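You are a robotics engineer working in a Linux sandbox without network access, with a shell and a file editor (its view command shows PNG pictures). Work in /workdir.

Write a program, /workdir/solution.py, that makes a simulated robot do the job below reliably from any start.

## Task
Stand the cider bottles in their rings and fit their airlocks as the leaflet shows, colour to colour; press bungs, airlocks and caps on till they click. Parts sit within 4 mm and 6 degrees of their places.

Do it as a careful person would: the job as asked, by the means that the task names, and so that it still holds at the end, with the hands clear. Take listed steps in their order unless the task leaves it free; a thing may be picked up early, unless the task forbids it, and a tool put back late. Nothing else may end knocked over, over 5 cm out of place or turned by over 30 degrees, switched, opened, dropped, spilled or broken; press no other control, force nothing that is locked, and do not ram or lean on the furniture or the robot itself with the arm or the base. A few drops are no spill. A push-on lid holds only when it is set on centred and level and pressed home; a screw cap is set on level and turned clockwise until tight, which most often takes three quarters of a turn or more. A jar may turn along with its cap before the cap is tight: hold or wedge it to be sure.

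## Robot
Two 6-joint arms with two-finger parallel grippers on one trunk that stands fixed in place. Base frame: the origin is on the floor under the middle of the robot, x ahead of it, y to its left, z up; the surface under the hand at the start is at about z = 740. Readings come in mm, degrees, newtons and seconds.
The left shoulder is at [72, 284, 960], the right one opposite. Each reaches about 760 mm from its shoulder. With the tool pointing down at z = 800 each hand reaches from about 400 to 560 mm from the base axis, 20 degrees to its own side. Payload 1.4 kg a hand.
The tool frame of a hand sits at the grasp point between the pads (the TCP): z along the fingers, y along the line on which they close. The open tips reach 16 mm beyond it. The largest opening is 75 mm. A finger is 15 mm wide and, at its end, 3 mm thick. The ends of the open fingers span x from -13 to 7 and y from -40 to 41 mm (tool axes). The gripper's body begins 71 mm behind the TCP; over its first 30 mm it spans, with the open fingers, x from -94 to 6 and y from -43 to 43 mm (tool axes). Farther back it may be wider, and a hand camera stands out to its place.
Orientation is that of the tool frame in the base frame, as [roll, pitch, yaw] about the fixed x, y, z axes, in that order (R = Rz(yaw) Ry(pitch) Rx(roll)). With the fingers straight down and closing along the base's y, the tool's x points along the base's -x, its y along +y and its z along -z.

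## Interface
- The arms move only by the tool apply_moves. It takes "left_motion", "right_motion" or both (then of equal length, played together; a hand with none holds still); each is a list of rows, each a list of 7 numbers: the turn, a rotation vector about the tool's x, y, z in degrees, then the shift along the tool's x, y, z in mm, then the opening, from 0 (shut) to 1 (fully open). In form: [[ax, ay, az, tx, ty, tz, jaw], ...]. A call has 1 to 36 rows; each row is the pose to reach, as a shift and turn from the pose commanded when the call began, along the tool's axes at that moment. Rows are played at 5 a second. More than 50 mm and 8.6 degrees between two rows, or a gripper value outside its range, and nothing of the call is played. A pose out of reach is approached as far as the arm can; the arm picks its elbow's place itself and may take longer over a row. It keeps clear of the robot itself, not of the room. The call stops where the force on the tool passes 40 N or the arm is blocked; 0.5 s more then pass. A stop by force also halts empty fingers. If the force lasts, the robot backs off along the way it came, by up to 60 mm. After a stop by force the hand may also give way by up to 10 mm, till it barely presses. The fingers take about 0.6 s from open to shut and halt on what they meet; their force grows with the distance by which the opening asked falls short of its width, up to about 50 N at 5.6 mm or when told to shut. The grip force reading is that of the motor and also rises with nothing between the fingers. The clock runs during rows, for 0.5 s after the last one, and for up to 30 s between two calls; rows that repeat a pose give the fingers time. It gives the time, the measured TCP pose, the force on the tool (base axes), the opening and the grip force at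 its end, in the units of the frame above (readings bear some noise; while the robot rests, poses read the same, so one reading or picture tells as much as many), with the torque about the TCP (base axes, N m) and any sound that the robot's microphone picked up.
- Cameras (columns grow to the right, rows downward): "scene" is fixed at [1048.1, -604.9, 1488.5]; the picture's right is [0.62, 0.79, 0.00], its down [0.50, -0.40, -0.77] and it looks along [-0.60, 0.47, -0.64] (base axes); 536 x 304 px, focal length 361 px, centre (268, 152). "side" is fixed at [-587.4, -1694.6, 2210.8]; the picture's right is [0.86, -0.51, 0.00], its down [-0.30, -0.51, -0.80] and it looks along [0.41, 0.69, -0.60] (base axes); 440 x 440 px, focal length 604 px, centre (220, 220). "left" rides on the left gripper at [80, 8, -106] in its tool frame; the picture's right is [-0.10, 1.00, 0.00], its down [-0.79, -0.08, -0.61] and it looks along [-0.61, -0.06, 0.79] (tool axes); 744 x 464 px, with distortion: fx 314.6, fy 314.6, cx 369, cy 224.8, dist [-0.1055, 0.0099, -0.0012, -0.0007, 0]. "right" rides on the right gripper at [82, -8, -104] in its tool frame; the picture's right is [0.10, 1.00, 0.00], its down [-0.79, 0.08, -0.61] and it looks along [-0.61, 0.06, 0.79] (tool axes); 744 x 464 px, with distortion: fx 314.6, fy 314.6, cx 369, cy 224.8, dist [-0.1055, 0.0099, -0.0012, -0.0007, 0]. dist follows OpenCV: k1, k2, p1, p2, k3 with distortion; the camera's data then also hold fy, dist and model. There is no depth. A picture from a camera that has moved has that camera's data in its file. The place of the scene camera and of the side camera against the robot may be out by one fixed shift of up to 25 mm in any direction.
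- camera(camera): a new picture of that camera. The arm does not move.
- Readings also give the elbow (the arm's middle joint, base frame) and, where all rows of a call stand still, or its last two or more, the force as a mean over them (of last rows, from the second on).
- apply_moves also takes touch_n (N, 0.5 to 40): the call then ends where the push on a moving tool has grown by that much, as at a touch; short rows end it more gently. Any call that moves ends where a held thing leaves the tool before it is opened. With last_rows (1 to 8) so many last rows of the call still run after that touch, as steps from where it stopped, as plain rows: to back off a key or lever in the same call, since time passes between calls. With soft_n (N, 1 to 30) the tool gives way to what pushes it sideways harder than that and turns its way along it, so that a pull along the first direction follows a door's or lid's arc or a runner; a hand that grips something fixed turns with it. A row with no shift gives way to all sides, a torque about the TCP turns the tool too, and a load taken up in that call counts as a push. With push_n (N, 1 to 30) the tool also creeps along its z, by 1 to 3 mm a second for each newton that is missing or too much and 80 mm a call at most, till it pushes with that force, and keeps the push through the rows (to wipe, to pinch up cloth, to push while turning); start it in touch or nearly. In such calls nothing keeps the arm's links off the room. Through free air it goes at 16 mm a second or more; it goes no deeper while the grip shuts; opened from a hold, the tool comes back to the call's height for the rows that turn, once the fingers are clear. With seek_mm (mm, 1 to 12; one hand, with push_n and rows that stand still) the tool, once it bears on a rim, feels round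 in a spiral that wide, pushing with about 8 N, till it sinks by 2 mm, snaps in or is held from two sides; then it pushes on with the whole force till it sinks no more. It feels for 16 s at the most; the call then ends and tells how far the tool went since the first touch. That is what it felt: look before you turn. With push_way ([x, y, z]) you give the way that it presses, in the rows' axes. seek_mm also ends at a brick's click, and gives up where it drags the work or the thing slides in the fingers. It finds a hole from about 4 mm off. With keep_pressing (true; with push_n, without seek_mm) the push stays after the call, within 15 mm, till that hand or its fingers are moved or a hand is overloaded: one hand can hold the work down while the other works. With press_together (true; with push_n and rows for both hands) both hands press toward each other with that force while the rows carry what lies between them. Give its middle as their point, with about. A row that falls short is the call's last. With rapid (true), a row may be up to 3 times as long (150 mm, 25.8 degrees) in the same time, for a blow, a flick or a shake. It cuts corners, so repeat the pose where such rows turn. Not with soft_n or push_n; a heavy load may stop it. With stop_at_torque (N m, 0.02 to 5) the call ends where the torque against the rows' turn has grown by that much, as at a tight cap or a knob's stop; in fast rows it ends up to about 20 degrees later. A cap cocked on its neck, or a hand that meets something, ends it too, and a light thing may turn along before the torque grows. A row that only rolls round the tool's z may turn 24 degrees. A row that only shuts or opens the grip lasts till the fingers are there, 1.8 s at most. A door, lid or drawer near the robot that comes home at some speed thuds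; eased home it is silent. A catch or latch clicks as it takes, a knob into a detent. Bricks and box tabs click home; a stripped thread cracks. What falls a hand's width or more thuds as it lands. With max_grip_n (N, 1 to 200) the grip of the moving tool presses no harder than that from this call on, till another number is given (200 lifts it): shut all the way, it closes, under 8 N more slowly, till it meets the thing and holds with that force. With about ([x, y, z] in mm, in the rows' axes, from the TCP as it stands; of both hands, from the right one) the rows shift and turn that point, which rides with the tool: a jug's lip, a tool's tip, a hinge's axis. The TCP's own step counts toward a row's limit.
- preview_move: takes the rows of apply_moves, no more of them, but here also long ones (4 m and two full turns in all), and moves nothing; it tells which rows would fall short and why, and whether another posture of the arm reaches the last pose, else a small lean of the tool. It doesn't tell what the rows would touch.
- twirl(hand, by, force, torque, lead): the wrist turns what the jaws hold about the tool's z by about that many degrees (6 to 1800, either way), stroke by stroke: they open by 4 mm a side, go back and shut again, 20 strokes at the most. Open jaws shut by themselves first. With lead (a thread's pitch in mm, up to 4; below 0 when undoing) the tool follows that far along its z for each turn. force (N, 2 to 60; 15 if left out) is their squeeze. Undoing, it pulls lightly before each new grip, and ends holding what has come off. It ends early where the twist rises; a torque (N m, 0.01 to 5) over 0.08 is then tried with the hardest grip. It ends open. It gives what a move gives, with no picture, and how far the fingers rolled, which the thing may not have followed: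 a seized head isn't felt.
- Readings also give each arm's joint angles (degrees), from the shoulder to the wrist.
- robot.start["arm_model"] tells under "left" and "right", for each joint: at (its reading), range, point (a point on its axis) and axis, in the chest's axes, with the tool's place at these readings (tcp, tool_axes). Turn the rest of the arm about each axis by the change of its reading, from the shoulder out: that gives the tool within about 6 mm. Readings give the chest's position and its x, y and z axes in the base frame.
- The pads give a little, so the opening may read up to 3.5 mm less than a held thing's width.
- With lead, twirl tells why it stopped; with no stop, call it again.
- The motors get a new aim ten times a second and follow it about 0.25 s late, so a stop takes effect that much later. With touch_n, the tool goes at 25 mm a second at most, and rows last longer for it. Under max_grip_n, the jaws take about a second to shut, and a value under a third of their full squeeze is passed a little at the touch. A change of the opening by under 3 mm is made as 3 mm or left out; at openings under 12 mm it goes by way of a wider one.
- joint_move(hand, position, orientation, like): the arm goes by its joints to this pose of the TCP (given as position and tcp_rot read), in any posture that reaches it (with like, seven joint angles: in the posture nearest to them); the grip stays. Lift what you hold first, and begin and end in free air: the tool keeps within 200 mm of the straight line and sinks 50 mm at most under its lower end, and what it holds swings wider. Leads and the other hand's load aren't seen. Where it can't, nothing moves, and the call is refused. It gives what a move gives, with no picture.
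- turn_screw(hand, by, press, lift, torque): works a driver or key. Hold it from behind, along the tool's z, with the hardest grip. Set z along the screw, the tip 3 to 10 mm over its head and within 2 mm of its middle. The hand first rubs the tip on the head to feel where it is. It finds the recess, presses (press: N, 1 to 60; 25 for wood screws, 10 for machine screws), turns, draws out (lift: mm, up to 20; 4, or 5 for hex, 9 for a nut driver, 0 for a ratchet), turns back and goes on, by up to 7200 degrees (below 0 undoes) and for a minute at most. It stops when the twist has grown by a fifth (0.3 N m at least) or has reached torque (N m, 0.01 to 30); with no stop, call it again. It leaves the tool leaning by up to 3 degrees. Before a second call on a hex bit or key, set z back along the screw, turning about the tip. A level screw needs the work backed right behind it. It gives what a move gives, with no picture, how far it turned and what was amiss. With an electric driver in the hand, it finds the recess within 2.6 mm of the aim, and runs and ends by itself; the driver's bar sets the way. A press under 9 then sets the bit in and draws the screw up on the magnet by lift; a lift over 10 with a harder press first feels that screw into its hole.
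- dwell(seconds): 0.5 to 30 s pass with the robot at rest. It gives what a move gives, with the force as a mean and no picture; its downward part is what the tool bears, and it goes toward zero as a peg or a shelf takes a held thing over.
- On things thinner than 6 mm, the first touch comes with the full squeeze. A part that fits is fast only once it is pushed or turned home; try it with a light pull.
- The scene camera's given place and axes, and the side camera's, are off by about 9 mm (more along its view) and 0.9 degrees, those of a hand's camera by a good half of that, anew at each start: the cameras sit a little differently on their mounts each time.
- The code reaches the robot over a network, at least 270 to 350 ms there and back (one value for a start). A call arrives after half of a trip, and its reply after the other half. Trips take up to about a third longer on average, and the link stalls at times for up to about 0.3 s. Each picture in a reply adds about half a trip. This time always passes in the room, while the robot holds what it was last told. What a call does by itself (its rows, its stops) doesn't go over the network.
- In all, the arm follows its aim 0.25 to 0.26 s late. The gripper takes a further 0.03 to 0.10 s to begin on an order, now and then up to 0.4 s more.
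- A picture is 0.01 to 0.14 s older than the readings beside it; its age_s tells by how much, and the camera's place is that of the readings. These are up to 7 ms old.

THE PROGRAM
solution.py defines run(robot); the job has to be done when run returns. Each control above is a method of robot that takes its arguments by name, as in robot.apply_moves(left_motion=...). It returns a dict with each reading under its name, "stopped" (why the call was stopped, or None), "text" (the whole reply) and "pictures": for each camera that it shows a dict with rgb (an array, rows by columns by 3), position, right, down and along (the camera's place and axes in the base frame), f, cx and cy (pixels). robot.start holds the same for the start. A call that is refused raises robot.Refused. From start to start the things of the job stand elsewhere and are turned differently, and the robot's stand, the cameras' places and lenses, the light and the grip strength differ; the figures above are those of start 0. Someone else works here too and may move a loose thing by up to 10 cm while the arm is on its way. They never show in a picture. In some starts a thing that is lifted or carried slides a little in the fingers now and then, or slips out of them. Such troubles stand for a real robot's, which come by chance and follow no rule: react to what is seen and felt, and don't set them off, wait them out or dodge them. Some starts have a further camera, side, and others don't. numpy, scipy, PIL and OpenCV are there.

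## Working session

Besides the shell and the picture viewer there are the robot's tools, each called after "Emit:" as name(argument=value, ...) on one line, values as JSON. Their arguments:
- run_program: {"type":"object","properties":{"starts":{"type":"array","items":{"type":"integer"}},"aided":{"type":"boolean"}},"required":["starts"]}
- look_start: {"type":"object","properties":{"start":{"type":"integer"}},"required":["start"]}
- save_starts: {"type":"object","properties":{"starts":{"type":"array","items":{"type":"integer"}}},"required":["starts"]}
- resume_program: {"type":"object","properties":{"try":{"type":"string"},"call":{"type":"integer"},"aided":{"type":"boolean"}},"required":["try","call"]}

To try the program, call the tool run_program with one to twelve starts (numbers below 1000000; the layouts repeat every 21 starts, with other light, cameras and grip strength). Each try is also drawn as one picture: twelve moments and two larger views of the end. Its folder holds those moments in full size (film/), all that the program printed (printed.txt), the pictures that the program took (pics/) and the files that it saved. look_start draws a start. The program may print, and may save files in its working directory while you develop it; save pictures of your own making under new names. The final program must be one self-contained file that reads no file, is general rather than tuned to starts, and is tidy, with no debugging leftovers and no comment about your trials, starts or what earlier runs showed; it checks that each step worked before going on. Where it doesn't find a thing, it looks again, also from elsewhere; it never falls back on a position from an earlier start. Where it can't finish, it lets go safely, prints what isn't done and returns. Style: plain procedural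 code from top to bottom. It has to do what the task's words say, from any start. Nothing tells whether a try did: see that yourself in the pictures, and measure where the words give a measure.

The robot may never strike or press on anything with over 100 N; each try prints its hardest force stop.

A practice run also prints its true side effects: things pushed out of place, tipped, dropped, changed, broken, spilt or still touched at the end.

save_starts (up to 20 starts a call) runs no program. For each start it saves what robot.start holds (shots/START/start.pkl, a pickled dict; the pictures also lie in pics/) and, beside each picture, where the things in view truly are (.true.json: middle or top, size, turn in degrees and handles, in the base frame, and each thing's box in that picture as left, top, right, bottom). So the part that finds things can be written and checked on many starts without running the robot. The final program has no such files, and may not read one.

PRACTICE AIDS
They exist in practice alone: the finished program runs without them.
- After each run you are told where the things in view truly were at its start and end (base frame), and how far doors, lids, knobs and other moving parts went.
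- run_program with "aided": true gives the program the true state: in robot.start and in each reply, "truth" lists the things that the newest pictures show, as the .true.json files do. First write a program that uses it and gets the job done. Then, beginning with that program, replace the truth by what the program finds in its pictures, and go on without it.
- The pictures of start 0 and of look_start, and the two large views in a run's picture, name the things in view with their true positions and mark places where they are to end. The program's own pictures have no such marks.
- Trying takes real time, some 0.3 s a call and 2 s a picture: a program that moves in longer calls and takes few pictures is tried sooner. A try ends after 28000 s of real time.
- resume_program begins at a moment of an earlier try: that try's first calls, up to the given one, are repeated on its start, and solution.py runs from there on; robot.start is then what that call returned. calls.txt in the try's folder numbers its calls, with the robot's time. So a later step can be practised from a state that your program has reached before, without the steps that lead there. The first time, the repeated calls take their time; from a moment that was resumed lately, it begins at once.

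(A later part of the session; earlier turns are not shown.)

```bash
cd /workdir && cat src/2_see.py
```

```text
# ---------------------------------------------------------------- the filter

def new_world(robot):
    """Set up both arms and all things of the job, none of them found yet."""
    world.robot, world.clicked, world.leaflet, world.table = robot, False, None, None
    world.arms = [Record(name=name, base=np.array([60, side * 300, 960.0]), side=side, slot=k * ERRORS,
                         errors=ERROR_MEAN.copy(), last_q=None, trim=np.zeros(6), jaw=1.0, load=None, burden=0.0,
                         parked=False, gains=1.0)
                  for k, (name, side) in enumerate((("left", 1), ("right", -1)))]
    names = [(kind, colour) for kind in ("ring", "bottle", "bung", "cap", "airlock") for colour in COLOURS]
    names += [("rack", "yellow")] + [("float", "white")] * 3
    world.things = [Record(kind=kind, colour=colour, slot=2 * ERRORS + 6 * k, pose=None, holder=None, squash=0.0,
                           stack=[kind], seat=None, fitted=False, failures=0, laid_ready=False, seen=None,
                           last_seen=None, lost=False, propped=False, ends_known=True, safe_at=0 * X, nudge=0.0)
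                    for k, (kind, colour) in enumerate(names)]
    world.cov = np.zeros((2 * ERRORS + 6 * len(names),) * 2)
    take_readings(robot.start)
    for arm in world.arms:
        root = np.eye(ERRORS)
        root[FOOT, OFFSET][:3] = -jacobian(arm, HOME, forward(arm, HOME)[0])[:3]
        own = slice(arm.slot, arm.slot + ERRORS)
        world.cov[own, own] = root * ERROR_SIGMA ** 2 @ root.T
        arm.command = read_joints(arm)
        arm.mount = compose(invert(arm.reading), given_pose(robot.start["pictures"][arm.name]))
        arm.gains = colour_gains(make_view(arm, robot.start["pictures"][arm.name]))


def the(kind, colour):
    return next(t for t in world.things if t.kind == kind and t.colour == colour)


def slots(thing):
    return slice(thing.slot, thing.slot + 6)


def assume(thing, pose, sigma, holder=None):
    """Forget what was known of a thing's pose and start from this one."""
    thing.pose, thing.holder = pose, holder
    world.cov[slots(thing), :] = world.cov[:, slots(thing)] = 0
    loosen(thing, sigma)


def loosen(thing, sigma):
    """Allow that a thing has shifted and turned: about the TCP if held, about its middle if it lies."""
    root = np.eye(6)
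    if thing.holder or not is_standing(thing.pose):
        root[:3, 3:] = np.radians(np.cross(np.eye(3), thing.pose[0] - (0 if thing.holder else middle_of(thing))).T)
    world.cov[slots(thing), slots(thing)] += root * np.square(sigma, dtype=float) @ root.T


def let_play(arm, q):
    """Joint play is forgotten as the joints travel."""
    if arm.last_q is not None:
        keep = np.exp(-np.abs(q - arm.last_q).max() / 25 - 0.1)
        play = np.arange(ERRORS)[PLAY] + arm.slot
        arm.errors[PLAY] *= keep
        world.cov[play, :] *= keep
        world.cov[:, play] *= keep
        world.cov[play, play] += (1 - keep ** 2) * ERROR_SIGMA[PLAY] ** 2
    arm.last_q = q


def sensitivity(view, thing, pose):
    """How the thing's pose against the camera, and the edge bias, depend on the filter's state."""
    A = np.zeros((11, len(world.cov)))
    own = A[:, view.arm.slot:view.arm.slot + ERRORS]
    R = view.tool[1]
    own[:3, MOUNT] = np.hstack([-R, -np.radians(np.cross(R.T, pose[0] - view.camera[0]).T)])
    own[3:6, MOUNT] = np.hstack([0 * R, -R])
    own[6, BIAS] = 1
    if thing.holder:
        A[:6, slots(thing)] = np.kron(np.eye(2), R)
    else:
        own[:6, OFFSET] = own[:6, PLAY] = -jacobian(view.arm, view.q, pose[0])
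        own[:6, SAG] = own[:6, OFFSET] * weight_torques(view.arm, view.q)
        own[:6, FOOT] = -np.eye(6)
        own[:3, FOOT][:, 3:] = -np.radians(np.cross(np.eye(3), pose[0] - view.arm.base).T)
        A[:6, slots(thing)] = np.eye(6)
    return A


def correct(step):
    for arm in world.arms:
        arm.errors += step[arm.slot:arm.slot + ERRORS]
    for thing in world.things:
        if thing.pose:
            thing.pose = moved(thing.pose, step[slots(thing)])


def moved(pose, twist):
    return pose[0] + twist[:3], turn(twist[3:6]) @ pose[1]


def absorb(view, match):
    """Take a match into the filter."""
    gain = world.cov @ match.A.T
    correct(gain @ match.pull)
    world.cov -= gain @ match.weight @ gain.T
    world.cov = (world.cov + world.cov.T) / 2
    place_camera(view)


# ---------------------------------------------------------------- pictures

FAR = 60000                  # the distance noted at pixels that show no known thing
HAND_GREY = (1.02, 1, 0.92)  # the hand's colour over a wooden table


def take_readings(reply):
    for arm in world.arms:
        roll, pitch, yaw = reply[arm.name + "_tcp_rot"]
        arm.reading = np.array(reply[arm.name + "_position"], float), turn(Z * yaw) @ turn(Y * pitch) @ turn(X * roll)
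        arm.width = reply[arm.name + "_gripper_width"]


def read_joints(arm):
    return inverse(arm, *arm.reading)


def given_pose(picture):
    u, _, vt = np.linalg.svd(np.array([picture["right"], picture["down"], picture["along"]], float).T)
    return np.array(picture["position"], float), u @ vt


def packed(field):
    """A field of values from -1 to 1 as bytes."""
    return np.clip(128.5 + 128 * field, 0, 255).astype(np.uint8)


def unpacked(values):
    return values.astype(np.float32) / 128 - 1


def colour_gains(view):
    """The gains that undo a camera's colour cast, as far as the grey of the hand shows a strong one."""
    mark_hidden(view)
    hand = view.rgb[view.behind_palm > 0] + 1.0
    tinge = np.log(np.median(hand[hand.sum(1) <= np.median(hand.sum(1))], axis=0) / HAND_GREY)
    tinge -= tinge.mean()
    return np.exp(-tinge * (tinge @ tinge) / (tinge @ tinge + 0.04)).astype(np.float32)


def balanced(rgb, gains):
    """A picture with these gains; a channel that was at its limit stays nearly as bright as the brightest."""
    even = rgb.astype(np.float32) * gains
    return np.minimum(np.maximum(even, 0.85 * (rgb > 250) * even.max(-1, keepdims=True)), 255, dtype=np.float32)


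def above_table(field):
    """A field less its usual value in the upper part of the picture, which mostly shows the table."""
    return field - np.median(field[:200:4, ::4])


def make_view(arm, picture):
    """A picture with its camera and its colour fields; the camera's given place renews the arm's reading."""
    arm.reading = compose(given_pose(picture), invert(arm.mount))
    rgb = cv2.GaussianBlur(balanced(picture["rgb"], arm.gains), (0, 0), 0.6)
    view = Record(arm=arm, lens=dict(picture, rgb=None), rgb=np.rint(rgb).astype(np.uint8), q=read_joints(arm),
                  width=arm.width)
    r, g, b = cv2.split(cv2.GaussianBlur(rgb, (0, 0), 0.6))
    scale = np.maximum(np.maximum(r, g), b) + 20
    tints = {"red": r - g - 1.2 * np.maximum(g - b, 0), "green": g - np.maximum(r, b),
             "blue": b - np.maximum(r, 0.5 * (r + g)), "yellow": g - b - np.maximum(r - g, 0)}
    tints = {colour: above_table(tint / scale) for colour, tint in tints.items()}
    tints["yellow"] += 0.4 * np.minimum(above_table(np.log(g + 20)), 0.18)  # the rack is faint, but also bright
    tints["dark"] = 1 - np.log(scale) / 3
    view.tints = {colour: packed(tint) for colour, tint in tints.items()}
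    place_camera(view)
    return view


def place_camera(view):
    view.tool = true_pose(view.arm, view.q)
    view.camera = compose(view.tool, moved(view.arm.mount, view.arm.errors[MOUNT]))


def project(view, points):
    local = (points - view.camera[0]) @ view.camera[1]
    depth = np.maximum(local[..., 2], 1)
    x, y = local[..., 0] / depth, local[..., 1] / depth
    k1, k2, p1, p2, k3 = view.lens["dist"]
    r2 = np.minimum(x * x + y * y, 4)
    gain = 1 + r2 * (k1 + r2 * (k2 + r2 * k3))
    u = x * gain + 2 * p1 * x * y + p2 * (r2 + 2 * x * x)
    v = y * gain + 2 * p2 * x * y + p1 * (r2 + 2 * y * y)
    return np.stack([view.lens["f"] * u + view.lens["cx"], view.lens["fy"] * v + view.lens["cy"]], -1)


def cast(view, pixels, height):
    """The points at this height that these pixels show."""
    lens = view.lens
    K = np.array([[lens["f"], 0, lens["cx"]], [0, lens["fy"], lens["cy"]], [0, 0, 1]])
    flat = cv2.undistortPoints(np.reshape(pixels, (-1, 1, 2)).astype(float), K, np.array(lens["dist"], float))[:, 0]
    rays = np.c_[flat, np.ones(len(flat))] @ view.camera[1].T
    return view.camera[0] + rays * ((height - view.camera[0][2]) / np.minimum(rays[:, 2:], -1e-3))


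def sample(image, pixels):
    grid = pixels.reshape(len(pixels), -1, 2).astype(np.float32)
    values = cv2.remap(image, grid, None, cv2.INTER_LINEAR, borderMode=cv2.BORDER_REPLICATE)
    return values.reshape(pixels.shape[:-1] + image.shape[2:]).astype(np.float32)


def lookup(mask, pixels):
    u, v = np.rint(pixels).astype(int).T
    return mask[np.clip(v, 0, mask.shape[0] - 1), np.clip(u, 0, mask.shape[1] - 1)]


def in_front(view, points):
    return ((points - view.camera[0]) @ view.camera[1][:, 2]).min() > 10


def rim(view, points):
    """Points every few pixels round a convex piece's silhouette, and the way the silhouette runs."""
    local = (points - view.camera[0]) @ view.camera[1]
    flat = (local[:, :2] / np.maximum(local[:, 2:], 10) * view.lens["f"]).astype(np.float32)
    corners = cv2.convexHull(flat, returnPoints=False).ravel()
    corners = np.r_[corners, corners[0]]
    lengths = norm(np.diff(flat[corners], axis=0)) + 1e-6
    marks = np.r_[0, np.cumsum(lengths)]
    at = np.linspace(0, marks[-1], int(np.clip(marks[-1] / 3, 12, 90)), endpoint=False) + 1e-7
    k = np.searchsorted(marks, at) - 1
    runs = np.diff(points[corners], axis=0)[k]
    return points[corners][k] + runs * ((at - marks[k]) / lengths[k])[:, None], unit(runs)


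def paint(mask, view, points, value):
    cv2.fillPoly(mask, [np.clip(project(view, points) * 8, -3e4, 3e4).astype(np.int32)], value, shift=3)


def pose_in(view, thing):
    return compose(view.tool, thing.pose) if thing.holder else thing.pose


def pieces_of(thing, pose):
    """The convex pieces of a thing and of what is fitted to it; a held one is squashed between the jaws."""
    parts = [(kind, SEAT[kind] if k else 0) for k, kind in enumerate(thing.stack) if k == 0 or kind != "float"]
    R = pose[1] @ (np.eye(3) - thing.squash * np.outer(*thing.pose[1][[1, 1]])) if thing.holder else pose[1]
    return [(pose[0] + (points + Z * height) @ R.T, coloured)
            for kind, height in parts for points, coloured in PIECES[kind]]


def paint_thing(mask, view, thing):
    for points, _ in pieces_of(thing, pose_in(view, thing)):
        paint(mask, view, rim(view, points)[0], 1)


def mark_hidden(view):
    """Note what the palm hides, what the whole hand hides, and the foremost thing and colour at each pixel."""
    mask = np.ones(view.rgb.shape[:2], np.uint8)
    mask[1:-1, 1:-1] = 0
    grow = np.ones((9, 9), np.uint8)
    paint(mask, view, rim(view, view.tool[0] + PALM @ view.tool[1].T)[0], 1)
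    view.behind_palm = cv2.dilate(mask, grow)
    for side in (1, -1):
        paint(mask, view, rim(view, view.tool[0] + finger(FINGER_BODY, view.width, side) @ view.tool[1].T)[0], 1)
    if view.arm.load:
        paint_thing(mask, view, view.arm.load)
    view.behind_hand = cv2.dilate(mask, grow)
    view.nearest, view.owner, view.hue = np.full(mask.shape, FAR, np.uint16), np.zeros_like(mask), np.zeros_like(mask)
    pieces = [(FAR if thing.kind == "ring" else norm(points.mean(0) - view.camera[0]), points, coloured, thing)
              for thing in world.things if thing.pose and not thing.holder
              for points, coloured in pieces_of(thing, thing.pose)]
    for distance, points, coloured, thing in sorted(pieces, key=lambda piece: -piece[0]):
        if in_front(view, points):
            points = rim(view, points)[0]
            paint(view.nearest, view, points, distance)
            paint(view.owner, view, points, thing.slot)
            paint(view.hue, view, points, coloured * HUES.index(thing.colour))
    for thing in world.things:
        if thing.pose and thing.kind in ("ring", "rack") and view.camera[0][2] < TABLE + 250:
            mark_top(view, thing)


def mark_top(view, thing):
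    """Note how far off the top of a low, wide thing is at each pixel: it hides what lies beyond."""
    points = pieces_of(thing, thing.pose)[-1][0]
    top = points[points[:, 2] > points[:, 2].max() - 5]
    top = np.linspace(top, np.roll(top, 1, 0), 12).reshape(-1, 3) if thing.kind == "rack" else top
    top = top[(top - view.camera[0]) @ view.camera[1][:, 2] > 10]
    if len(top) > 3:
        region = np.zeros_like(view.owner)
        paint(region, view, rim(view, top)[0], 1)
        rows, columns = np.nonzero(cv2.dilate(region, np.ones((5, 5)))[::2, ::2])
        if len(rows):
            depth = np.full(region[::2, ::2].shape, FAR, np.float32)
            depth[rows, columns] = norm(cast(view, 2 * np.c_[columns, rows], top[:, 2].mean()) - view.camera[0])
            depth = cv2.resize(depth, region.shape[::-1], interpolation=cv2.INTER_NEAREST) + 4
            front = depth < view.nearest
            view.nearest[front], view.owner[front] = depth[front], thing.slot


def normals_at(view, points, runs):
    pixels = project(view, points)
    tangents = unit(project(view, points + 0.05 * runs) - pixels)
    return pixels, np.c_[tangents[:, 1], -tangents[:, 0]]


def outline(view, thing, pose, glare=False):
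    """The visible border of a thing's colour: points, pixels, outward normals, share in view, and a mask."""
    if thing.kind == "fingers":
        at = np.r_[np.linspace(0.2, 0.9, 8), 1.4, 1.6, 2.5, 2.5, np.linspace(3.15, 3.85, 8), np.linspace(4.2, 4.8, 6)]
        k = at.astype(int)
        runs = np.diff(FINGER_EDGE, axis=0)[k]
        edge = FINGER_EDGE[k] + runs * (at - k)[:, None]
        points = pose[0] + np.vstack([finger(edge, view.width, side) for side in (1, -1)]) @ pose[1].T
        runs = np.vstack([runs, runs * [-1, 1, -1]]) @ pose[1].T
        return Record(points=points, share=1.0, **dict(zip(("pixels", "normals"), normals_at(view, points, runs))))
    pieces = sorted(pieces_of(thing, pose), key=lambda piece: -norm(piece[0].mean(0) - view.camera[0]))
    if glare:
        pieces.append((pieces_of(thing, pose)[-1][0][-36:], False))
    ids, rims = np.zeros(view.rgb.shape[:2], np.uint8), []
    for k, (points, coloured) in enumerate(pieces, 1):
        points, runs = rim(view, points)
        paint(ids, view, points, k)
        rims.append((points, runs, np.full(len(points), k)))
    points, runs, own = map(np.concatenate, zip(*rims))
    pixels, normals = normals_at(view, points, runs)
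    coloured = np.array([False] + [piece[1] for piece in pieces])
    inside, outside = lookup(ids, pixels - 1.5 * normals), lookup(ids, pixels + 2 * normals)
    border = (inside == own) & (outside < own) & (coloured[own] != coloured[outside])
    shown = border & (lookup(view.behind_palm if thing.holder else view.behind_hand, pixels) == 0)
    covered = lookup(view.nearest, pixels) < norm(points - view.camera[0]) + 3
    shown &= ~covered | (lookup(view.owner, pixels) == thing.slot)
    normals[~coloured[own]] *= -1
    beside = pixels + 2.5 * normals
    shown &= (lookup(view.hue, beside) != HUES.index(thing.colour)) | (lookup(view.owner, beside) == thing.slot)
    return Record(points=points[shown], pixels=pixels[shown], normals=normals[shown],
                  share=shown.sum() / max(border.sum(), len(own) * 0.25), ids=ids, coloured=coloured)


def contrast(view, colour, inner, outer):
    """0 to 1: how much these pairs of pixels look like the inside and the outside of a thing."""
    if colour == "white":
        a, b = sample(view.rgb, inner), sample(view.rgb, outer)
        pale = np.clip((a.min(-1) / (a.max(-1) + 1) - 0.5) * 10, 0, 1)
        return pale * np.clip((norm(a - b) / (norm(b) + 60) - 0.015) / 0.06, 0, 1)
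    a, b = (unpacked(sample(view.tints[colour], pixels)) for pixels in (inner, outer))
    step = (a - b) / (0.15 + 0.3 * np.maximum(b, 0))
    return np.clip(step * (2 if colour == "yellow" else 1), 0, 1)


def best_shift(view, colour, line, reach):
    """The shift of an outline, within so many pixels, that lays it best on edges of this colour."""
    steps = np.linspace(-reach, reach, 2 * int(min(reach / 1.5, 20) + 1) + 1)
    shifts = np.stack(np.meshgrid(steps, steps), -1).reshape(-1, 2)
    every = len(line.pixels) // 50 + 1
    pixels, normals = line.pixels[::every] + shifts[:, None], line.normals[::every] * max(2, reach / 15)
    scores = contrast(view, colour, pixels - normals, pixels + normals).mean(1) - 0.03 * norm(shifts) / reach
    return shifts[scores.argmax()], scores.max()


def edge_offsets(view, colour, line, span):
    """For each outline point, how far along its normal the edge lies, and whether there is one."""
    at = np.arange(-span - 2, span + 2.01, 0.5)
    pixels = line.pixels[:, None] + at[:, None] * line.normals[:, None]
    rgb = sample(view.rgb, pixels)
    gate = contrast(view, colour, pixels[:, :-8], pixels[:, 8:])
    strength = gate * norm(rgb[:, 2:-6] - rgb[:, 6:-2]) / (1 + (at[4:-4] / span) ** 2)
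    k, rows = strength.argmax(1), np.arange(len(rgb))
    window = rgb[rows[:, None], k[:, None] + np.arange(9)]
    slope = np.maximum((np.diff(window, axis=1) * (window[:, -1] - window[:, 0])[:, None]).sum(-1), 0) ** 2 + 1e-6
    offsets = at[k + 4] + (slope * np.arange(-1.75, 2, 0.5)).sum(1) / slope.sum(1)
    return offsets, (gate[rows, k] > 0.45) & (np.abs(offsets) < span)


def fit(view, thing, reach=None):
    """Match a thing to a picture; seen at a glancing angle, the top of a bung or cap may be white with glare."""
    match, pose = fit_outline(view, thing, reach), pose_in(view, thing)
    if thing.kind in ("bung", "cap") and not (match and match.score > 0.9):
        if 0 < pose[1][:, 2] @ unit(view.camera[0] - compose(pose, (Z * LENGTH[thing.kind], np.eye(3)))[0]) < 0.55:
            matches = filter(None, (match, fit_outline(view, thing, reach, glare=True)))
            return max(matches, key=lambda m: m.score, default=None)
    return match


def fit_outline(view, thing, reach, glare=False):
    """Fit a thing's outline to the picture, starting from and held by what the filter knows.

    The unknowns are its shift and turn, the edge bias, this outline's own shift and bias, and its squash.
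    """
    start = pose_in(view, thing)
    line = outline(view, thing, start, glare)
    if len(line.points) < 10 or line.share < 0.25:
        return None
    A = sensitivity(view, thing, start)
    scale = view.lens["f"] / norm(line.points.mean(0) - view.camera[0])
    give = 0.3 * thing.squash if thing.holder else 0
    own = np.array([0.25, 0.25, 0.2 + 0.12 * scale]) + scale * {"ring": 1.0, "rack": 0.5}.get(thing.kind, 0)
    prior = A @ world.cov @ A.T + np.diag(np.r_[np.zeros(7), own, give] ** 2)
    bias, jaws = view.arm.errors[BIAS], view.tool[1][:, 1]
    twist, pose = np.zeros(11), start
    for span in (None, 4, 2.5, 2):
        slope = np.stack([((project(view, line.points + 0.05 * axis) - line.pixels) * line.normals).sum(1) / 0.05
                          for axis in (X, Y, Z)], 1)
        ones, spokes = np.ones(len(slope)), line.points - pose[0]
        squeeze = (spokes @ jaws) * (slope @ jaws)
        J = np.c_[slope, np.radians(np.cross(spokes, slope)), ones, line.normals, ones, squeeze]
        if span is None:
            reach = reach or np.clip(3.5 * np.sqrt(np.percentile(((J @ prior) * J).sum(1), 80)), 3, 70)
            shift, quality = best_shift(view, thing.colour, line, reach)
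            if quality < 0.3:
                return None
            misses, weights = line.normals @ shift, ones / 4
        else:
            offsets, found = edge_offsets(view, thing.colour, line, span + (span == 4) * min(reach / 8, 3))
            misses = offsets - bias - J[:, 6:] @ twist[6:]
            weights = found / 0.25 * min(1, 60 / len(ones))
        target, trust = misses + J @ twist, weights
        for _ in range(4):
            info = J.T @ (J * trust[:, None])
            ease = np.linalg.inv(np.eye(11) + info @ prior)
            pull = ease @ (J.T @ (trust * target))
            misses = target - J @ prior @ pull
            trust = weights / (1 + (misses / ((span or 4) * 0.3)) ** 2)
        twist = prior @ pull
        pose = moved(start, twist)
        if span != 2:
            line = outline(view, thing, pose, glare)
            if len(line.points) < 10:
                return None
    good = found & (np.abs(misses) < 0.7 + 0.2 * scale)
    return Record(score=good.mean(), count=good.sum(), surprise=np.sqrt(max(pull @ twist, 0)), pose=pose, line=line,
                  A=A, pull=pull, weight=ease @ info)


def in_plain_view(view, thing, pose):
    """A mask of the pixels at which neither the hand nor a nearer thing would hide this thing."""
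    free = (view.behind_palm if thing.holder else view.behind_hand) == 0
    return free & ((view.nearest > norm(pose[0] - view.camera[0])) | (view.owner == thing.slot))


def looks_right(view, thing, match):
    """Whether a fitted outline is filled as this kind of thing would be."""
    if thing.colour != "white":
        floor, least, most = {"ring": (0.25, 0.15, 0.92), "bottle": (0.08, 0.55, 1)}.get(thing.kind, (0.08, 0.7, 1))
        region = match.line.coloured[match.line.ids] & in_plain_view(view, thing, match.pose)
        inside = unpacked(view.tints[thing.colour][region])
        if not len(inside) or not least <= (inside > floor).mean() <= most:
            return False
    if thing.kind == "cap" and thing.seat and match.score < 0.8 and shows_float(view, thing.seat):
        return False
    return thing.holder is not None or ends_agree(view, thing, match.pose) >= 0


def shines_white(view, thing, match):
    """Whether a fitted outline is pale all over and, where the light falls on it, whiter than the table."""
    inside = view.rgb[(match.line.ids > 0) & in_plain_view(view, thing, match.pose)].astype(float)
    if not len(inside) or np.percentile(inside.min(1) / (inside.max(1) + 1), 25) < 0.68:
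        return False
    lit = inside[inside[:, 2] >= np.percentile(inside[:, 2], 88)].mean(0)
    return lit.min() > 0.82 * lit.max() and lit[2] > min(1.12 * np.median(view.rgb[:200:4, ::4, 2]), 245)


def ends_agree(view, thing, pose):
    """1 if a picture shows a thing's ends as they would be in this pose, -1 if it shows them otherwise, else 0."""
    kind, (p, R) = thing.kind, pose
    if is_fallen_bottle(thing, pose):
        return cider_agrees(view, thing, pose)
    for end, sign in ((LENGTH[kind], 1), (0, -1)) if kind in ("bung", "cap", "float") else ():
        if sign * R[:, 2] @ unit(view.camera[0] - p - end * R[:, 2]) > 0.4:
            if kind == "bung":
                return shows_bore(view, thing, pose, end)
            if kind == "cap" and end and shows_bore(view, thing, pose, end) > 0:
                return -1
            return -sign * shows_hollow(view, thing, pose, end)
    return 0


def shows_bore(view, thing, pose, end):
    """1 if a picture shows a narrow hole in this end of a thing, -1 if it shows none, 0 if the end is hidden."""
    pixels = project(view, pose[0] + (Z * end + np.vstack([0 * X, lathe((0, 11.5 if end else 8.5))])) @ pose[1].T)
    if not lookup(in_plain_view(view, thing, pose), pixels)[0]:
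        return 0
    light = sample(view.rgb, pixels).sum(1)
    see_through = thing.kind == "bung" and unpacked(lookup(view.tints[thing.colour], pixels))[0] < 0.08
    return 1 if see_through or light[0] < 0.82 * np.median(light[1:]) else -1


def shows_hollow(view, thing, pose, end):
    """The same for an open end, by its shading: a closed end is lit evenly."""
    axis, deep = pose[1][:, 2], thing.kind == "float"
    centre = pose[0] + end * axis
    across = unit(np.cross(axis, view.camera[0] - centre))
    frame = np.array([np.cross(across, axis), across, axis])
    near_to_far = np.linspace(6, -9, 11) if deep else np.linspace(13, -13, 11)
    pixels = project(view, centre + block(near_to_far, (-4, -2, 0, 2, 4), (0,)) @ frame)
    if not lookup(in_plain_view(view, thing, pose), pixels).all():
        return 0
    light, close = sample(view.rgb, pixels).sum(1).reshape(-1, 5) + 1, norm(centre - view.camera[0]) < 330
    if deep:
        shade = np.median(light[:5].min(0) / light[6:].max(0))
        return int(shade < (0.62 if is_standing(pose) else 0.85)) - int(shade > 0.92 and close)
    shade = np.median(light.min(0) / light.max(0))
    return int(shade < 0.6) - int(shade > 0.78)


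def cider_agrees(view, bottle, pose):
    """The same for a lying bottle: the cider shows further beyond the label at its foot than at its shoulder."""
    p, axis = pose[0], pose[1][:, 2]
    sight = unit(p + 55 * axis - view.camera[0])
    frame = np.array([unit(np.cross(axis, sight)), -sight, axis])
    pixels = [project(view, p + block((-24, -20, 20, 24), (0,), heights) @ frame)
              for heights in ((5, 8, 11), (105, 102, 99))]
    if abs(sight @ axis) > 0.3 or not lookup(in_plain_view(view, bottle, pose), np.vstack(pixels)).all():
        return 0
    red, _, blue = sample(view.rgb, np.array(pixels)).T
    foot, shoulder = np.median((red - blue) / (red + 20), axis=0)
    return -1 if shoulder > foot + 0.1 or foot < 0.3 else int(foot > shoulder + 0.1)


def calibrate_on_fingers(arm, views):
    """Find where the camera sits on the hand from the outline of the open fingers."""
    picture = dict(views[-1].lens, rgb=sum(view.rgb / np.float32(len(views)) for view in views))
    view = make_view(Record(**dict(vars(arm), gains=1.0)), picture)
    view.width = np.mean([view.width for view in views])
    fingers = Record(kind="fingers", colour="dark", pose=(0 * X, np.eye(3)), holder=arm, squash=0.0,
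                     slot=len(world.cov) - 6)
    for _ in range(2):
        match = fit(view, fingers, 45)
        if match:
            absorb(view, match)
```

```bash
cd /workdir && cat src/4_plan.py
```

```text
# ---------------------------------------------------------------- collisions

def finger_balls():
    balls = []
    for z in (14.5, 7, 0, -12, -24, -37, -52):
        r = np.interp(z, [-55, -35, -12.7, 14.5], [11.3, 8.3, 3.6, 1.5])
        back = np.interp(z, [-52, -45, -10, 14.5], [-60, -55, -26, -6.5])
        balls += [[x, r, z, r] for x in np.linspace(6 - r, back + r, 3)]
    return np.array(balls)


# The hand as balls (x, y, z, radius) in the tool frame: one finger, then palm, wrist and camera.
FINGER_BALLS = finger_balls()
HAND_BALLS = np.array([[x, y, -86, 17] for x in (-9, -33, -57, -81) for y in (-28, 0, 28)]
                      + [[-86, y, -68, 11] for y in (-32, 0, 32)] + [[-44, y, -118, 30] for y in (-15, 15)]
                      + [[-44, 0, -166, 36], [15, 0, -112, 18], [50, 0, -112, 18]]
                      + [[x, y, z, r] for x, z, r in ((88, -116, 15), (76, -102, 12)) for y in (-8, 8)])
STACK_SPARE = 4
TABLE_SLAB = Record(pose=(np.array([0, 0, TABLE - 500]), np.eye(3)), half=np.array([3e3, 3e3, 500]), spare=0)
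# The robot's own platform, trunk and shoulders, with the room that it keeps from them.
BODY = [Record(pose=(np.array(centre), np.eye(3)), half=np.array(half), spare=spare) for centre, half, spare in (
    ((0, 0, 828), (142, 412, 5), 40), ((0, 0, 1200), (40, 400), 50),
    ((60, 300, 950), (60, 120), 14), ((60, -300, 950), (60, 120), 14))]
INWARD = 72  # how far an arm may swing across before its elbow comes near the trunk


def solids_of(thing, spare, pose=None, stack=None):
    """Boxes (three half sizes) and cylinders (two) that stand for a thing, with the room to spare round them."""
    pose = pose or thing.pose
    if thing.kind == "rack":
        return [Record(pose=compose(pose, (15 * Z, np.eye(3))), half=np.array([90, 30, 15]), spare=spare)]
    solids = []
    for k, kind in enumerate(stack or thing.stack):
        for radius, low, high in CYLINDERS[kind]:
            centre = Z * ((SEAT[kind] if k else 0) + (low + high) / 2)
            solids.append(Record(pose=compose(pose, (centre, np.eye(3))), half=np.array([radius, (high - low) / 2]),
                                 spare=spare))
    return solids


def tray_pose():
    rings = [the("ring", colour).pose[0] for colour in COLOURS]
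    span = max((a - b for a in rings for b in rings), key=norm)
    return np.r_[np.mean(rings, axis=0)[:2], TABLE], turn(Z * heading(span))


def scene(*without):
    """Everything else that an arm could hit; to get at a part that is hemmed in, it may nudge light things."""
    solids, nudge = [TABLE_SLAB], max((thing.nudge for thing in without), default=0)
    if all(the("ring", colour).pose for colour in COLOURS):
        solids += [Record(pose=tray_pose(), half=np.array(half), spare=0) for half in ([150, 47, 20], [176, 10, 6])]
    if world.leaflet:
        solids.append(Record(pose=world.leaflet[0], half=world.leaflet[1], spare=0))
    for thing in world.things:
        if thing.pose and not thing.holder and thing not in without:
            solids += solids_of(thing, {"bottle": STACK_SPARE, "ring": 0}.get(thing.kind, -nudge))
    return solids


def gaps(points, radii, solids, enough=70):
    """Distance of each ball from the nearest solid."""
    flat, radii = points.reshape(-1, 3), np.broadcast_to(radii, points.shape[:-1]).ravel()
    nearest = np.full(len(flat), float(enough))
    for solid in solids:
        (centre, R), size = solid.pose, norm(solid.half) + solid.spare
        near = np.flatnonzero(flat[:, 2] - radii < centre[2] + size + nearest)
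        near = near[norm(flat[near] - centre) - radii[near] < size + nearest[near]]
        local = np.abs((flat[near] - centre) @ R)
        beyond = (np.c_[norm(local[:, :2]), local[:, 2]] if len(solid.half) == 2 else local) - solid.half
        distance = norm(np.maximum(beyond, 0)) + np.minimum(beyond.max(1), 0) - radii[near] - solid.spare
        nearest[near] = np.minimum(nearest[near], distance)
    return nearest.reshape(points.shape[:-1])


def balls_of(kind, pose):
    """Balls that fill a round thing."""
    balls = []
    for radius, low, high in CYLINDERS[kind]:
        r = min(radius, (high - low) / 2, 12)
        hoop = (radius - r) * level(np.arange(0, 360, 45.0 if radius > r else 360.0))
        balls += [np.r_[pose[0] + pose[1] @ (point + Z * h), r]
                  for h in np.linspace(low + r, high - r, int((high - low) / 30) + 2) for point in hoop]
    return np.array(balls)


def joints_for(arm, p, R):
    """About the joint readings at which the tool truly has these poses."""
    shift, back = invert(foot_error(arm))
    return inverse(arm, shift + p @ back.T, back @ R) - joint_error(arm, HOME)


def freedom(q):
    """Degrees to the nearest joint limit."""
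    return np.minimum(q - LIMITS[0], LIMITS[1] - q).min(-1)


def clearance(arm, p, R, width, solids, load=None):
    """Least distance of arm, hand and load from the solids at each tool pose; very low out of reach."""
    q = joints_for(arm, p, R)
    room, fine = np.full(len(p), -99.0), (freedom(q) > -1.5) & (arm.side * q[:, 0] > -INWARD)
    if fine.any():
        p, R, q, width = p[fine], R[fine], q[fine], np.broadcast_to(width, fine.shape)[fine]
        balls = np.vstack([FINGER_BALLS, FINGER_BALLS * [1, -1, 1, 1], HAND_BALLS] + ([] if load is None else [load]))
        sides = np.sign(balls[:, 1]) * (np.arange(len(balls)) < 2 * len(FINGER_BALLS))
        centres = balls[:, :3] + (width[:, None] * sides / 2)[..., None] * Y
        ahead = level(q[:, 0])
        pitch = q[:, 1:4].sum(1)[:, None]
        upper, last, out = (np.sin(a) * ahead + np.cos(a) * Z for a in np.radians([q[:, 1:2], pitch, pitch - 90]))
        elbow = arm.base + LINKS[0, 0] * ahead + LINKS[1, 2] * upper
        wrist = p - R @ LINKS[5] - LINKS[3, 2] * last
        motor = wrist + 70 * last + 60 * out
        links = [motor, elbow - 100 * upper, wrist + 37 * last, *np.linspace(elbow, wrist, 7)]
        hand = p[:, None] + centres @ R.transpose(0, 2, 1)
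        least = gaps(np.hstack([hand, np.stack(links, 1)]), np.r_[balls[:, 3], 46, [40] * 9], solids).min(1)
        close = norm(hand[..., :2].mean(1) * [1, 0.45]) < 380
        least[close] -= 99 * (gaps(hand[close], balls[:, 3], BODY, 1).min(1) < 0)
        room[fine] = least
    return room


# ---------------------------------------------------------------- paths

# A hand's place: heading, distance and height from its shoulder's axis, azimuth against that heading, tilt and bank.
PLACE_SCALE = np.array([7, 1, 1, 3, 4, 3.0])


def place_of(arm, pose):
    p, R = pose
    yaw, azimuth, bank = heading(p - arm.base), heading(R[:, 1]) - 90, np.degrees(np.arcsin(R[2, 1]))
    tilt = np.degrees(np.arctan2(R[:, 2] @ level(azimuth), -R[:, 0] @ level(azimuth)))
    return np.array([yaw, norm((p - arm.base)[:2]), p[2], wrap(azimuth - yaw), tilt, bank])


def poses_at(arm, places):
    yaw, distance, height, swing, tilt, bank = np.moveaxis(places, -1, 0)
    p = arm.base * [1, 1, 0] + level(yaw) * distance[..., None] + Z * height[..., None]
    return p, aimed(yaw + swing, tilt, bank)


def own_side(arm, yaw, distance, height, swing, tilt):
    """A place whose angles count outward from the robot's middle."""
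    return np.array([arm.side * yaw, distance, height, arm.side * swing, tilt, 0.0])


def parking(arm):
    return own_side(arm, 35, 250, 1100, 0, 28)


def detours(place, upright):
    """A place itself, then places above and behind it, some with the hand turned straight ahead."""
    shifts = np.c_[block((0, -12, 12), (0, -50, -110, -180, -250), (0, 50, 110, 170, 230, 290)), np.zeros((90, 3))]
    turns = [(0, place[4])] if upright else [(0, 22), (0, 45), (place[3] * 0.7, 40)]
    return np.vstack([place + shifts] + [(place + shifts) * [1, 1, 1, 0, 0, 0] + [0, 0, 0, *t, 0] for t in turns])


def find_path(arm, start, goal, width, solids, load=None, upright=False, margins=(40, 22, 10)):
    """Places along a short way from start to goal that keeps well clear of everything; None if there is none."""
    solids = solids + [Record(pose=TABLE_SLAB.pose, half=TABLE_SLAB.half, spare=15)]
    ends = np.array([start, goal])
    end_room = clearance(arm, *poses_at(arm, ends), width, solids, load)
    if end_room[1] < -25:
        return None

    def room_along(a, b):
        """The least room on the way, apart from what has to be put up with near the ends."""
        steps = a + np.linspace(0, 1, int(norm((b - a) * PLACE_SCALE) / 14) + 3)[1:, None] * (b - a)
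        away = norm((steps[:, None] - ends) * PLACE_SCALE)
        excused = np.where(away < 30, end_room, np.maximum(end_room, 0) + 0.2 * away).min(1) - 1.5
        room = clearance(arm, *poses_at(arm, steps), width, solids, load)
        return np.min(room, where=room < excused, initial=70)

    if room_along(start, goal) > 40:
        return ends
    vias = [detours(end, upright) for end in ends]
    rooms = [np.r_[70, clearance(arm, *poses_at(arm, via[1:]), width, solids, load)] for via in vias]
    known = [np.arange(len(via)) == 0 for via in vias]
    first, last = (norm((via - via[0]) * PLACE_SCALE) + 50 * ~at_end for via, at_end in zip(vias, known))
    lengths = first[:, None] + last + norm((vias[0][:, None] - vias[1]) * PLACE_SCALE)
    order = np.transpose(np.unravel_index(np.argsort(lengths, axis=None), lengths.shape))
    for margin in margins:
        tries = skip = 0
        for pair in order[(rooms[0][order[:, 0]] > margin) & (rooms[1][order[:, 1]] > margin)]:
            for via, room, done, k in zip(vias, rooms, known, pair):
                if not done[k] and min(rooms[0][pair[0]], rooms[1][pair[1]]) > margin:
                    room[k], done[k] = room_along(via[0], via[k]), True
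            if min(rooms[0][pair[0]], rooms[1][pair[1]]) > margin and (skip := skip - 1) < 0:
                if room_along(vias[0][pair[0]], vias[1][pair[1]]) > margin:
                    return [start] + [via[k] for via, k in zip(vias, pair) if k] + [goal]
                tries += 1
                skip = tries ** 2 // 100
    return None


# ---------------------------------------------------------------- grasps

# Where each kind is held: height on its axis, how far beyond the TCP that point lies, and the squeeze (N).
HOLD = {"bottle": (131.5, 4, 40), "bung": (20.5, 10, 14), "airlock": (42, 4, 22), "float": (33, 9, 14),
        "cap": (11, 10, 12)}
GIRTH = {"bottle": 34, "bung": 34, "airlock": 34, "float": 22, "cap": 40}
BELLY = (62, 66)                                                              # height and girth on a bottle that lies
MOUTH = {"bottle": 21, "bung": 145, "airlock": 159, "float": 225, "cap": 225}  # where a foot enters, over the tray
RELEASE = dict(SEAT, float=206)                                               # where that foot is let go
PRESS = {"bung": (26, 19), "airlock": (60, 54), "cap": (14, 22)}                # height pressed at, and the opening
PRESS_GAP = {"bung": 18, "airlock": 42, "cap": 18}                            # where the hand looks first, above that
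LEAN = {"bottle": 0.3, "bung": 1.5, "airlock": 3, "float": 1, "cap": 1.5}     # how far a part may lean when set on
HOVER, STANDOFF = 14, 65                                                      # over a mouth, and back from a grasp
HOOK = 13                                                                     # a cap's lean as it is hooked on
EASY = 8                                                                      # the highest cost of an easy grasp
BOTTLE_WEIGHT, DRAGGING_PUSH, TIPPING_GRIP = 4.3, 3.5, 4
# Height and girth at which to take a part that is upside down, and the tilt that the hand needs to tip it over.
UPSIDE_DOWN = {"bung": (15, 34, 36), "airlock": (42, 34, 28), "float": (11, 22, 28), "cap": (3, 40, 40)}


def way_back(R, kind=None):
    """The direction in which a hand draws back from a grasp; from a bottle, so that the label stays in view."""
    return unit(0.55 * R[..., 0] + 0.15 * Z - R[..., 2] if kind == "bottle" else Z - R[..., 2])


def upright_tilt(axis):
    """The tool's tilt at which this direction of the tool frame points up."""
    return np.degrees(np.arctan2(-axis[..., 0], -axis[..., 2]))


def ground_frame(pose):
    """A level frame at a thing's foot, turned with it if it lies."""
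    return pose[0], np.eye(3) if is_standing(pose) else turn(Z * heading(-pose[1][:, 2]))


def grasp_choices(kind, pose, towards, awkward):
    """Columns of: azimuth, tilt, bank, skew of the jaws, height on the thing's axis, girth there, mm short of it."""
    height, girth, tilts = HOLD[kind][0], GIRTH[kind], np.r_[-32:36:4, 36:57:2.0]
    if is_standing(pose):
        if pose[1][2, 2] < 0:
            height, girth, _ = UPSIDE_DOWN[kind]
        azimuths, holds = towards + np.arange(-110, 111, 10.0), [(height, girth)]
        shorts = girth * np.array([0, 0.17, 0.26][:2 + awkward])
        banks, skews = [0], [0]
    else:
        azimuths = heading(-pose[1][:, 2]) + np.array([0, 180])
        holds = [BELLY if kind == "bottle" else (height, girth)]
        banks, skews, shorts = [0], [0], [0]
        if awkward and kind == "airlock":
            holds += [(56, girth), (72, girth), (21, 17), (15, 17)]
        if awkward:
            banks, skews = [0, -10, 10, -20, 20, -28, 28], [0, -15, 15, -30, 30, -42, 42]
    grid = np.meshgrid(azimuths, tilts, banks, skews, np.arange(len(holds)), shorts)
    azimuth, tilt, bank, skew, hold, short = (a.ravel() for a in grid)
    return np.vstack([azimuth + skew, tilt, bank, skew, np.array(holds).T[:, hold], short])


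def grasps(arm, thing, pose, solids, awkward=False):
    """The ways to take a thing that are in reach and clear, the best first."""
    kind, towards = thing.kind, heading(pose[0] - arm.base)
    azimuth, tilt, bank, skew, height, girth, short = choices = grasp_choices(kind, pose, towards, awkward)
    R = aimed(azimuth, tilt, bank)
    depth = np.minimum(HOLD[kind][1] + np.abs(bank) / 3.5, 11)
    point = pose[0] + pose[1][:, 2] * height[:, None]
    p = point - R[..., 2] * depth[:, None] - level(azimuth) * short[:, None]
    q = joints_for(arm, p, R)
    keep = (freedom(q) > 2 - awkward) & ((short == 0) | (norm((p - arm.base)[:, :2]) > 560))
    own, above = solids_of(thing, 0, pose), [solid for solid in solids if solid is not TABLE_SLAB]
    if skew.any():
        foot = CYLINDERS[kind][0][0]
        for at, radius in ((foot, foot), (LENGTH[kind] - RADIUS[kind], RADIUS[kind])):
            squared = point + level(heading(pose[1][:, 2]) + skew) * (at - height)[:, None]
            keep &= gaps(squared, radius, above) > gaps(pose[0] + pose[1][:, 2] * at, radius, above, 0) - 5
        keep &= (np.abs(skew) <= 15) | (height == 56) | (girth < GIRTH[kind])
    p, R, point, q = p[keep], R[keep], point[keep], q[keep]
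    azimuth, tilt, bank, skew, height, girth, short = choices[:, keep]
    found, low = [], p
    for extra in (20, 9):
        width = np.minimum(girth / np.cos(np.radians(skew)) + 15 * np.abs(np.tan(np.radians(skew))) + extra, 75)
        shut = np.where(skew == 0, girth + 8, width)
        over_table = clearance(arm, low, R, width, [TABLE_SLAB])
        lift = np.clip(1.5 - over_table, 0, 3.5 * (awkward and not is_standing(pose)))
        p = low + Z * lift[:, None]
        fine = (over_table + lift > 1) & (clearance(arm, p, R, shut, own) > 0.5)
        if awkward and kind == "airlock":
            fine &= (girth == GIRTH[kind]) | (clearance(arm, p, R, girth, own[-1:]) > 0)
        room = np.where(fine, 70.0, -99.0)
        for back in (0, 15, 35, STANDOFF):
            ok = room > 1
            way = p[ok] + back * way_back(R[ok], kind)
            room[ok] = np.minimum(room[ok], clearance(arm, way, R[ok], width[ok], above) - back / 15)
        cost = np.abs(wrap(azimuth - towards)) / 60 + np.abs(tilt - (34 if kind == "bottle" else 15)) / 20
        cost += 12 / np.clip(room, 1, 14) + (extra < 20) + 6 / freedom(q) + np.maximum(37 - q[:, 2], 0) / 7
        cost += short / 2 + lift + (bank / 12) ** 2 + (skew / 18) ** 2 + 2 * (girth < GIRTH[kind]) + (height == 15)
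        if pose[1][2, 2] < -0.75:  # the arm by the tray has the most room to tip it over
            cost += 9 * (np.abs(tilt - 12) < UPSIDE_DOWN[kind][2]) + 3 * (arm is not nearest_arm(tray_pose()[0]))
        elif kind == "cap":  # on edge, it is taken so that it can be laid down the right way up
            cost += 9 * (np.abs(upright_tilt(pose[1][:, 2] @ R) - 12) > 75)
        cost += np.random.default_rng(thing.failures).uniform(-1, 1, len(cost)) * min(thing.failures, 3) / 2
        for k in np.flatnonzero(room > 1):
            square = compose(invert((p[k], R[k])), (point[k], turn(Z * skew[k])))
            found.append(Record(arm=arm, width=width[k], girth=girth[k], cost=cost[k],
                                tool=compose(invert(ground_frame(pose)), (p[k], R[k])),
                                held=compose(square, (pose[0] - point[k], pose[1]))))
    return sorted(found, key=lambda grasp: grasp.cost)


def holding(held, foot, R):
    """Tool pose(s) that put a held thing's foot here."""
    return foot - R @ held[0], R


def fitting(arm, kind, held, base, solids, spare=6):
    """The best (cost, tool rotation) with which to fit a held thing to the stack at base; None if there is none."""
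    tilt = upright_tilt(held[1][:, 2])
    if not spare - 28 < tilt < 92 - 2 * spare:
        return None
    swing, best_tilt = np.arange(-60, 61, 10.0), 66 if tilt > 58 else 34 if kind == "bottle" else min(tilt, 30)
    azimuth = heading(base - arm.base) + swing
    low, R = holding(held, base + Z * RELEASE[kind], aimed(azimuth, tilt))
    high = low + Z * (MOUTH[kind] + HOVER + 4 - RELEASE[kind])
    room = np.minimum(clearance(arm, low, R, GIRTH[kind] + 20, solids),
                      clearance(arm, high - 30 * level(azimuth), R, GIRTH[kind], solids, balls_of(kind, held)))
    if kind == "cap":
        hooked = holding(held, base + Z * MOUTH[kind], aimed(azimuth, tilt + HOOK))
        room = np.minimum(room, clearance(arm, *hooked, GIRTH[kind] + 20, solids))
    slack = freedom(joints_for(arm, high, R))
    cost = np.abs(swing) / 40 + 20 / np.clip(room, 1, 25) + 10 / np.maximum(slack, 1) + abs(tilt - best_tilt) / 13
    cost[(room < spare / 2) | (slack < spare)] = np.inf
    return (cost.min(), R[cost.argmin()]) if np.isfinite(cost.min()) else None


def direct_grasps(thing, pose, base, here, there):
    """The grasps with which one hand can take a thing and fit it, or stand it up, among the solids here and there."""
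    found = []
    for arm in world.arms:
        fits = {}
        for grasp in grasps(arm, thing, pose, here) if norm((base - arm.base)[:2]) < 640 else []:
            key = round(upright_tilt(grasp.held[1][:, 2]))
            if grasp.cost > EASY:
                break
            if is_fallen_bottle(thing, pose):
                fits[key] = (10, None) if 0 < key < 71 else None
            elif key not in fits:
                fits[key] = fitting(arm, thing.kind, grasp.held, base, there)
            if fits[key]:
                grasp.cost += fits[key][0]
                found.append(grasp)
    return sorted(found, key=lambda grasp: grasp.cost)


def first_reachable(thing, options, solids):
    """The first of these grasps to which there is a way from afar."""
    shut = []
    for grasp in options:
        p, R = compose(ground_frame(thing.pose), grasp.tool)
        if len(shut) < 10 and not any(arm is grasp.arm and norm(angles(R @ other.T)) < 14 for arm, other in shut):
            goal = place_of(grasp.arm, (p + STANDOFF * way_back(R, thing.kind), R))
            if find_path(grasp.arm, parking(grasp.arm), goal, grasp.width, solids) is not None:
                return grasp
            shut.append((grasp.arm, R))
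    return None


def any_grasps(thing, solids):
    """The grasps of either hand, with awkward ones if need be; the best first."""
    found = []
    for awkward in (False, True):
        found += [grasp for arm in world.arms for grasp in grasps(arm, thing, thing.pose, solids, awkward)]
        if any(grasp.cost < EASY for grasp in found):
            break
    return sorted(found, key=lambda grasp: grasp.cost)


def any_grasp(thing, solids):
    return first_reachable(thing, any_grasps(thing, solids), solids)


def towing(thing, solids):
    """The arm, tool pose and pull with which shut fingers can drag a low part from beyond reach; None if they can't."""
    arm, middle, radius = nearest_arm(thing.pose[0]), middle_of(thing), RADIUS[thing.kind]
    outward = heading(middle - arm.base)
    if middle[2] > TABLE + 20 or norm((middle - arm.base)[:2]) < 620:
        return None
    R = np.array([aimed(outward + swing, tilt) @ turn(Z * roll)
                  for swing in (0, -10, 10) for tilt in range(40, 69, 2) for roll in range(-90, 91, 15)])
    pulls = [-length * level(outward + swing) for length in (50, 70, 90) for swing in (0, 25, -25, 50, -50)]
    pulls = [pull for pull in pulls if gaps(np.linspace(middle, middle + pull, 8), radius, solids[1:]).min() > 10]
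    pulls = [pull for pull in pulls if any(grasp.cost < EASY + 3 * thing.failures for grasp in grasps(
        arm, thing, moved(thing.pose, np.r_[pull, 0 * X]), solids, thing.failures > 1))]
    for beyond in (radius + 6, radius + 3, 8):
        for pull in pulls:
            p = middle + Z * (middle[2] - TABLE) - unit(pull) * beyond - R[..., 2] * 14
            slack = freedom(joints_for(arm, p + 10 * Z, R))
            room = np.min([clearance(arm, p + share * pull, R, 0, solids) for share in (0, 0.5, 1)], axis=0)
            best = np.minimum(room, slack).argmax()
            if min(room[best], slack[best]) > 2.5:
                return arm, (p[best], R[best]), pull
    return None


def pressing(kind, base, solids, handy):
    """The arm, tool pose and opening with which best to press a part home."""
    height, width = PRESS[kind]
    swing, tilt = (a.ravel() for a in np.meshgrid(np.arange(-40, 41, 10.0), np.arange(4, 45, 2.0)))
    options = []
    for arm in world.arms:
        R = aimed(heading(base - arm.base) + swing, tilt)
        p = base + Z * (SEAT[kind] + height) - R @ ([0, 0, 4] if kind == "airlock" else [4, 0, 14.6])
        slack = freedom(joints_for(arm, p + Z * PRESS_GAP[kind], R))
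        room = clearance(arm, p, R, width, solids)
        cost = np.abs(swing) / 20 + tilt / 10 + (arm is not handy)
        cost += 20 / np.clip(room, 1, 25) + 8 / np.maximum(slack, 1)
        options += [(cost[k], arm, (p[k], R[k])) for k in np.flatnonzero((room > 4) & (slack > 4))]
    if not options:
        raise Setback("no room to press it")
    return min(options, key=lambda option: option[0])[1:] + (width,)


def nearest_arm(point):
    return min(world.arms, key=lambda arm: norm(point - arm.base))


def vantages(point, azimuth, distances):
    """Arms and tool poses with a clear, close view of a point, looking about along this azimuth; the best first."""
    swing, tilt, back = (a.ravel() for a in np.meshgrid(np.arange(-110, 111, 10.0), (10, 25, 40), distances))
    solids, options = scene(), []
    for arm in world.arms:
        looking = heading(point - arm.base) + swing
        R = aimed(looking, tilt)
        p = point - R[..., 2] * back[:, None]
        sight = gaps(np.linspace(p + R @ arm.mount[0], point, 12)[:9], 0, solids[1:]).min(0)
        cost = np.abs(wrap(looking - azimuth)) / 25 + np.abs(swing) / 80 + np.abs(tilt - 25) / 20 + back / 100
        cost += 3 * (sight < 8) + arm.parked
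        fine = (clearance(arm, p, R, 75, solids) > 22) & (freedom(joints_for(arm, p, R)) > 6)
        options += [(cost[k], arm, (p[k], R[k])) for k in np.flatnonzero(fine)]
    return [option[1:] for option in sorted(options, key=lambda option: option[0])]


def table_grid():
    """Points on the part of the table over which the things are spread."""
    centre, R = tray_pose()
    spread = (np.array([middle_of(thing) for thing in world.things if thing.pose]) - centre) @ R
    xs, ys = (np.linspace(low, high, int((high - low) / 24) + 2) for low, high in zip(spread.min(0)[:2], spread.max(0)))
    return centre + block(xs, ys, (0,)) @ R.T


def ways_to_rest(thing):
    """The ways to set a held thing down: its lean once it rests, and the tool's tilt, which may fall short of that."""
    kind, upright, ways = thing.kind, upright_tilt(thing.pose[1][:, 2]), []
    fallen = [sign * lean for lean in FALLEN[kind] for sign in (1, -1)] + [180] * (kind in UPSIDE_DOWN)
    steepest = 66 if kind == "bottle" else 50
    for lean in fallen + [0] * (kind != "airlock"):
        tilt = wrap(upright + lean)
        slack = {"bottle": 10, "cap": 8 if lean % 180 else 34}.get(kind, 26 if lean % 180 else 4)
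        near = np.clip(tilt, -26, steepest)
        near = tilt + np.clip(near - tilt, -slack, slack) if abs(near - tilt) > 3 else tilt
        if -34 < near < steepest + 7:
            effort = {0: 0, 180: 20}.get(lean, {"airlock": 0, "bottle": 20, "cap": 10}.get(kind, 4))
            effort += 4 * (kind == "bung" and abs(lean) == 90)
            ways.append((lean, near, abs(near - tilt) / 8 + effort))
    return ways


def tipping(tilt, side):
    """How far the hand is pulled, swung and lifted in each stage of righting a cap that is open to this side."""
    over, back = side * (12 - tilt) + np.array([28, -34])
    return np.array([(20, 0, 0), (40, over, 0), (40, over, 10), (40, back, 10), (40, back, -8)])


def resting_place(arm, thing, base, later, keep_clear=None):
    """Where to put a held thing so that it is easy to fit: its poses on release and at rest, the tool's rotation."""
    kind, here, width, load = thing.kind, scene(), min(arm.width + 20, 75), balls_of(thing.kind, thing.pose)
    room = gaps(world.table + 20 * Z, 0, [solid for solid in here + later if solid is not TABLE_SLAB], 120)
    spots, room = world.table[room > 50], room[room > 50]
    shared = np.max([norm((spots - other.base)[:, :2]) for other in world.arms], axis=0) < 500
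    k, swing = (a.ravel() for a in np.meshgrid(np.arange(len(spots)), np.arange(-100, 101, 20.0)))
    azimuth, outward = heading(spots[k] - arm.base) + swing, (spots[k] - nearest_arm(base).base) * [1, 1, 0]
    tries = []
    for lean, tilt, effort in ways_to_rest(thing):
        held_lean = tilt - upright_tilt(thing.pose[1][:, 2])
        forth, _, up = resting(kind, 0 * X, 0, held_lean)[0]
        R = aimed(azimuth, tilt)
        p = holding(thing.pose, spots[k] + forth * level(azimuth) + up * Z, R)[0]
        cost = effort + np.abs(swing) / 80 + 150 / room[k] + shared[k] + np.abs(norm(outward) - 350) / 60
        way = [(p, R)]
        if lean % 180 and kind == "cap":  # it is not left on edge, but tipped over
            side, lean = np.sign(lean), 0
            way += [(p + side * level(azimuth) * pull + Z * lift, aimed(azimuth, tilt + side * swung_by))
                    for pull, swung_by, lift in tipping(tilt, side)]
        elif lean % 180:
            cost += 3 * np.maximum(0.3 + np.sign(lean) * (level(azimuth) * unit(outward)).sum(1), 0)
        cost += 8 / np.clip(np.min([freedom(joints_for(arm, *pose)) for pose in way], axis=0), 0.1, 20)
        cost += np.random.default_rng(thing.failures).uniform(0, 1, len(cost)) * min(thing.failures, 3) / 3
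        if keep_clear:
            cost += 9 * (norm((spots[k] - middle_of(keep_clear))[:, :2]) < 230)
        order = np.argsort(cost)[:600]
        over_table = clearance(arm, p[order], R[order], width, [TABLE_SLAB])
        rise = np.clip(0.2 - over_table.max(), 0, 8)  # where the fingertips would reach the table first
        fine = over_table + rise > 0
        for lift in (25, 60):
            fine &= clearance(arm, p[order] + Z * (rise + lift), R[order], width, here, load) > 18
        for points, turns in way:
            fine &= clearance(arm, points[order] + Z * rise, turns[order], width, here[1:], load) > 12
        ends = spots[k] + (way[-1][0] - p) * [1, 1, 0]
        tries += [(cost[j] + 4 * rise, resting(kind, spots[k[j]] + Z * rise, azimuth[j], held_lean),
                   resting(kind, ends[j], azimuth[j], lean), R[j]) for j in order[fine][:60:4]]
    if not tries:
        raise Setback("no free place to put it down")
    rated = []
    for cost, released, pose, R in sorted(tries, key=lambda t: t[0]):
        onward = direct_grasps(thing, pose, base, here + later, later)
        rated.append((cost / 2 + (onward[0].cost if onward else 50), released, pose, R))
        if sum(rating[0] < 50 for rating in rated) >= 4:
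            break
    return min(rated, key=lambda rating: rating[0])[1:]
```

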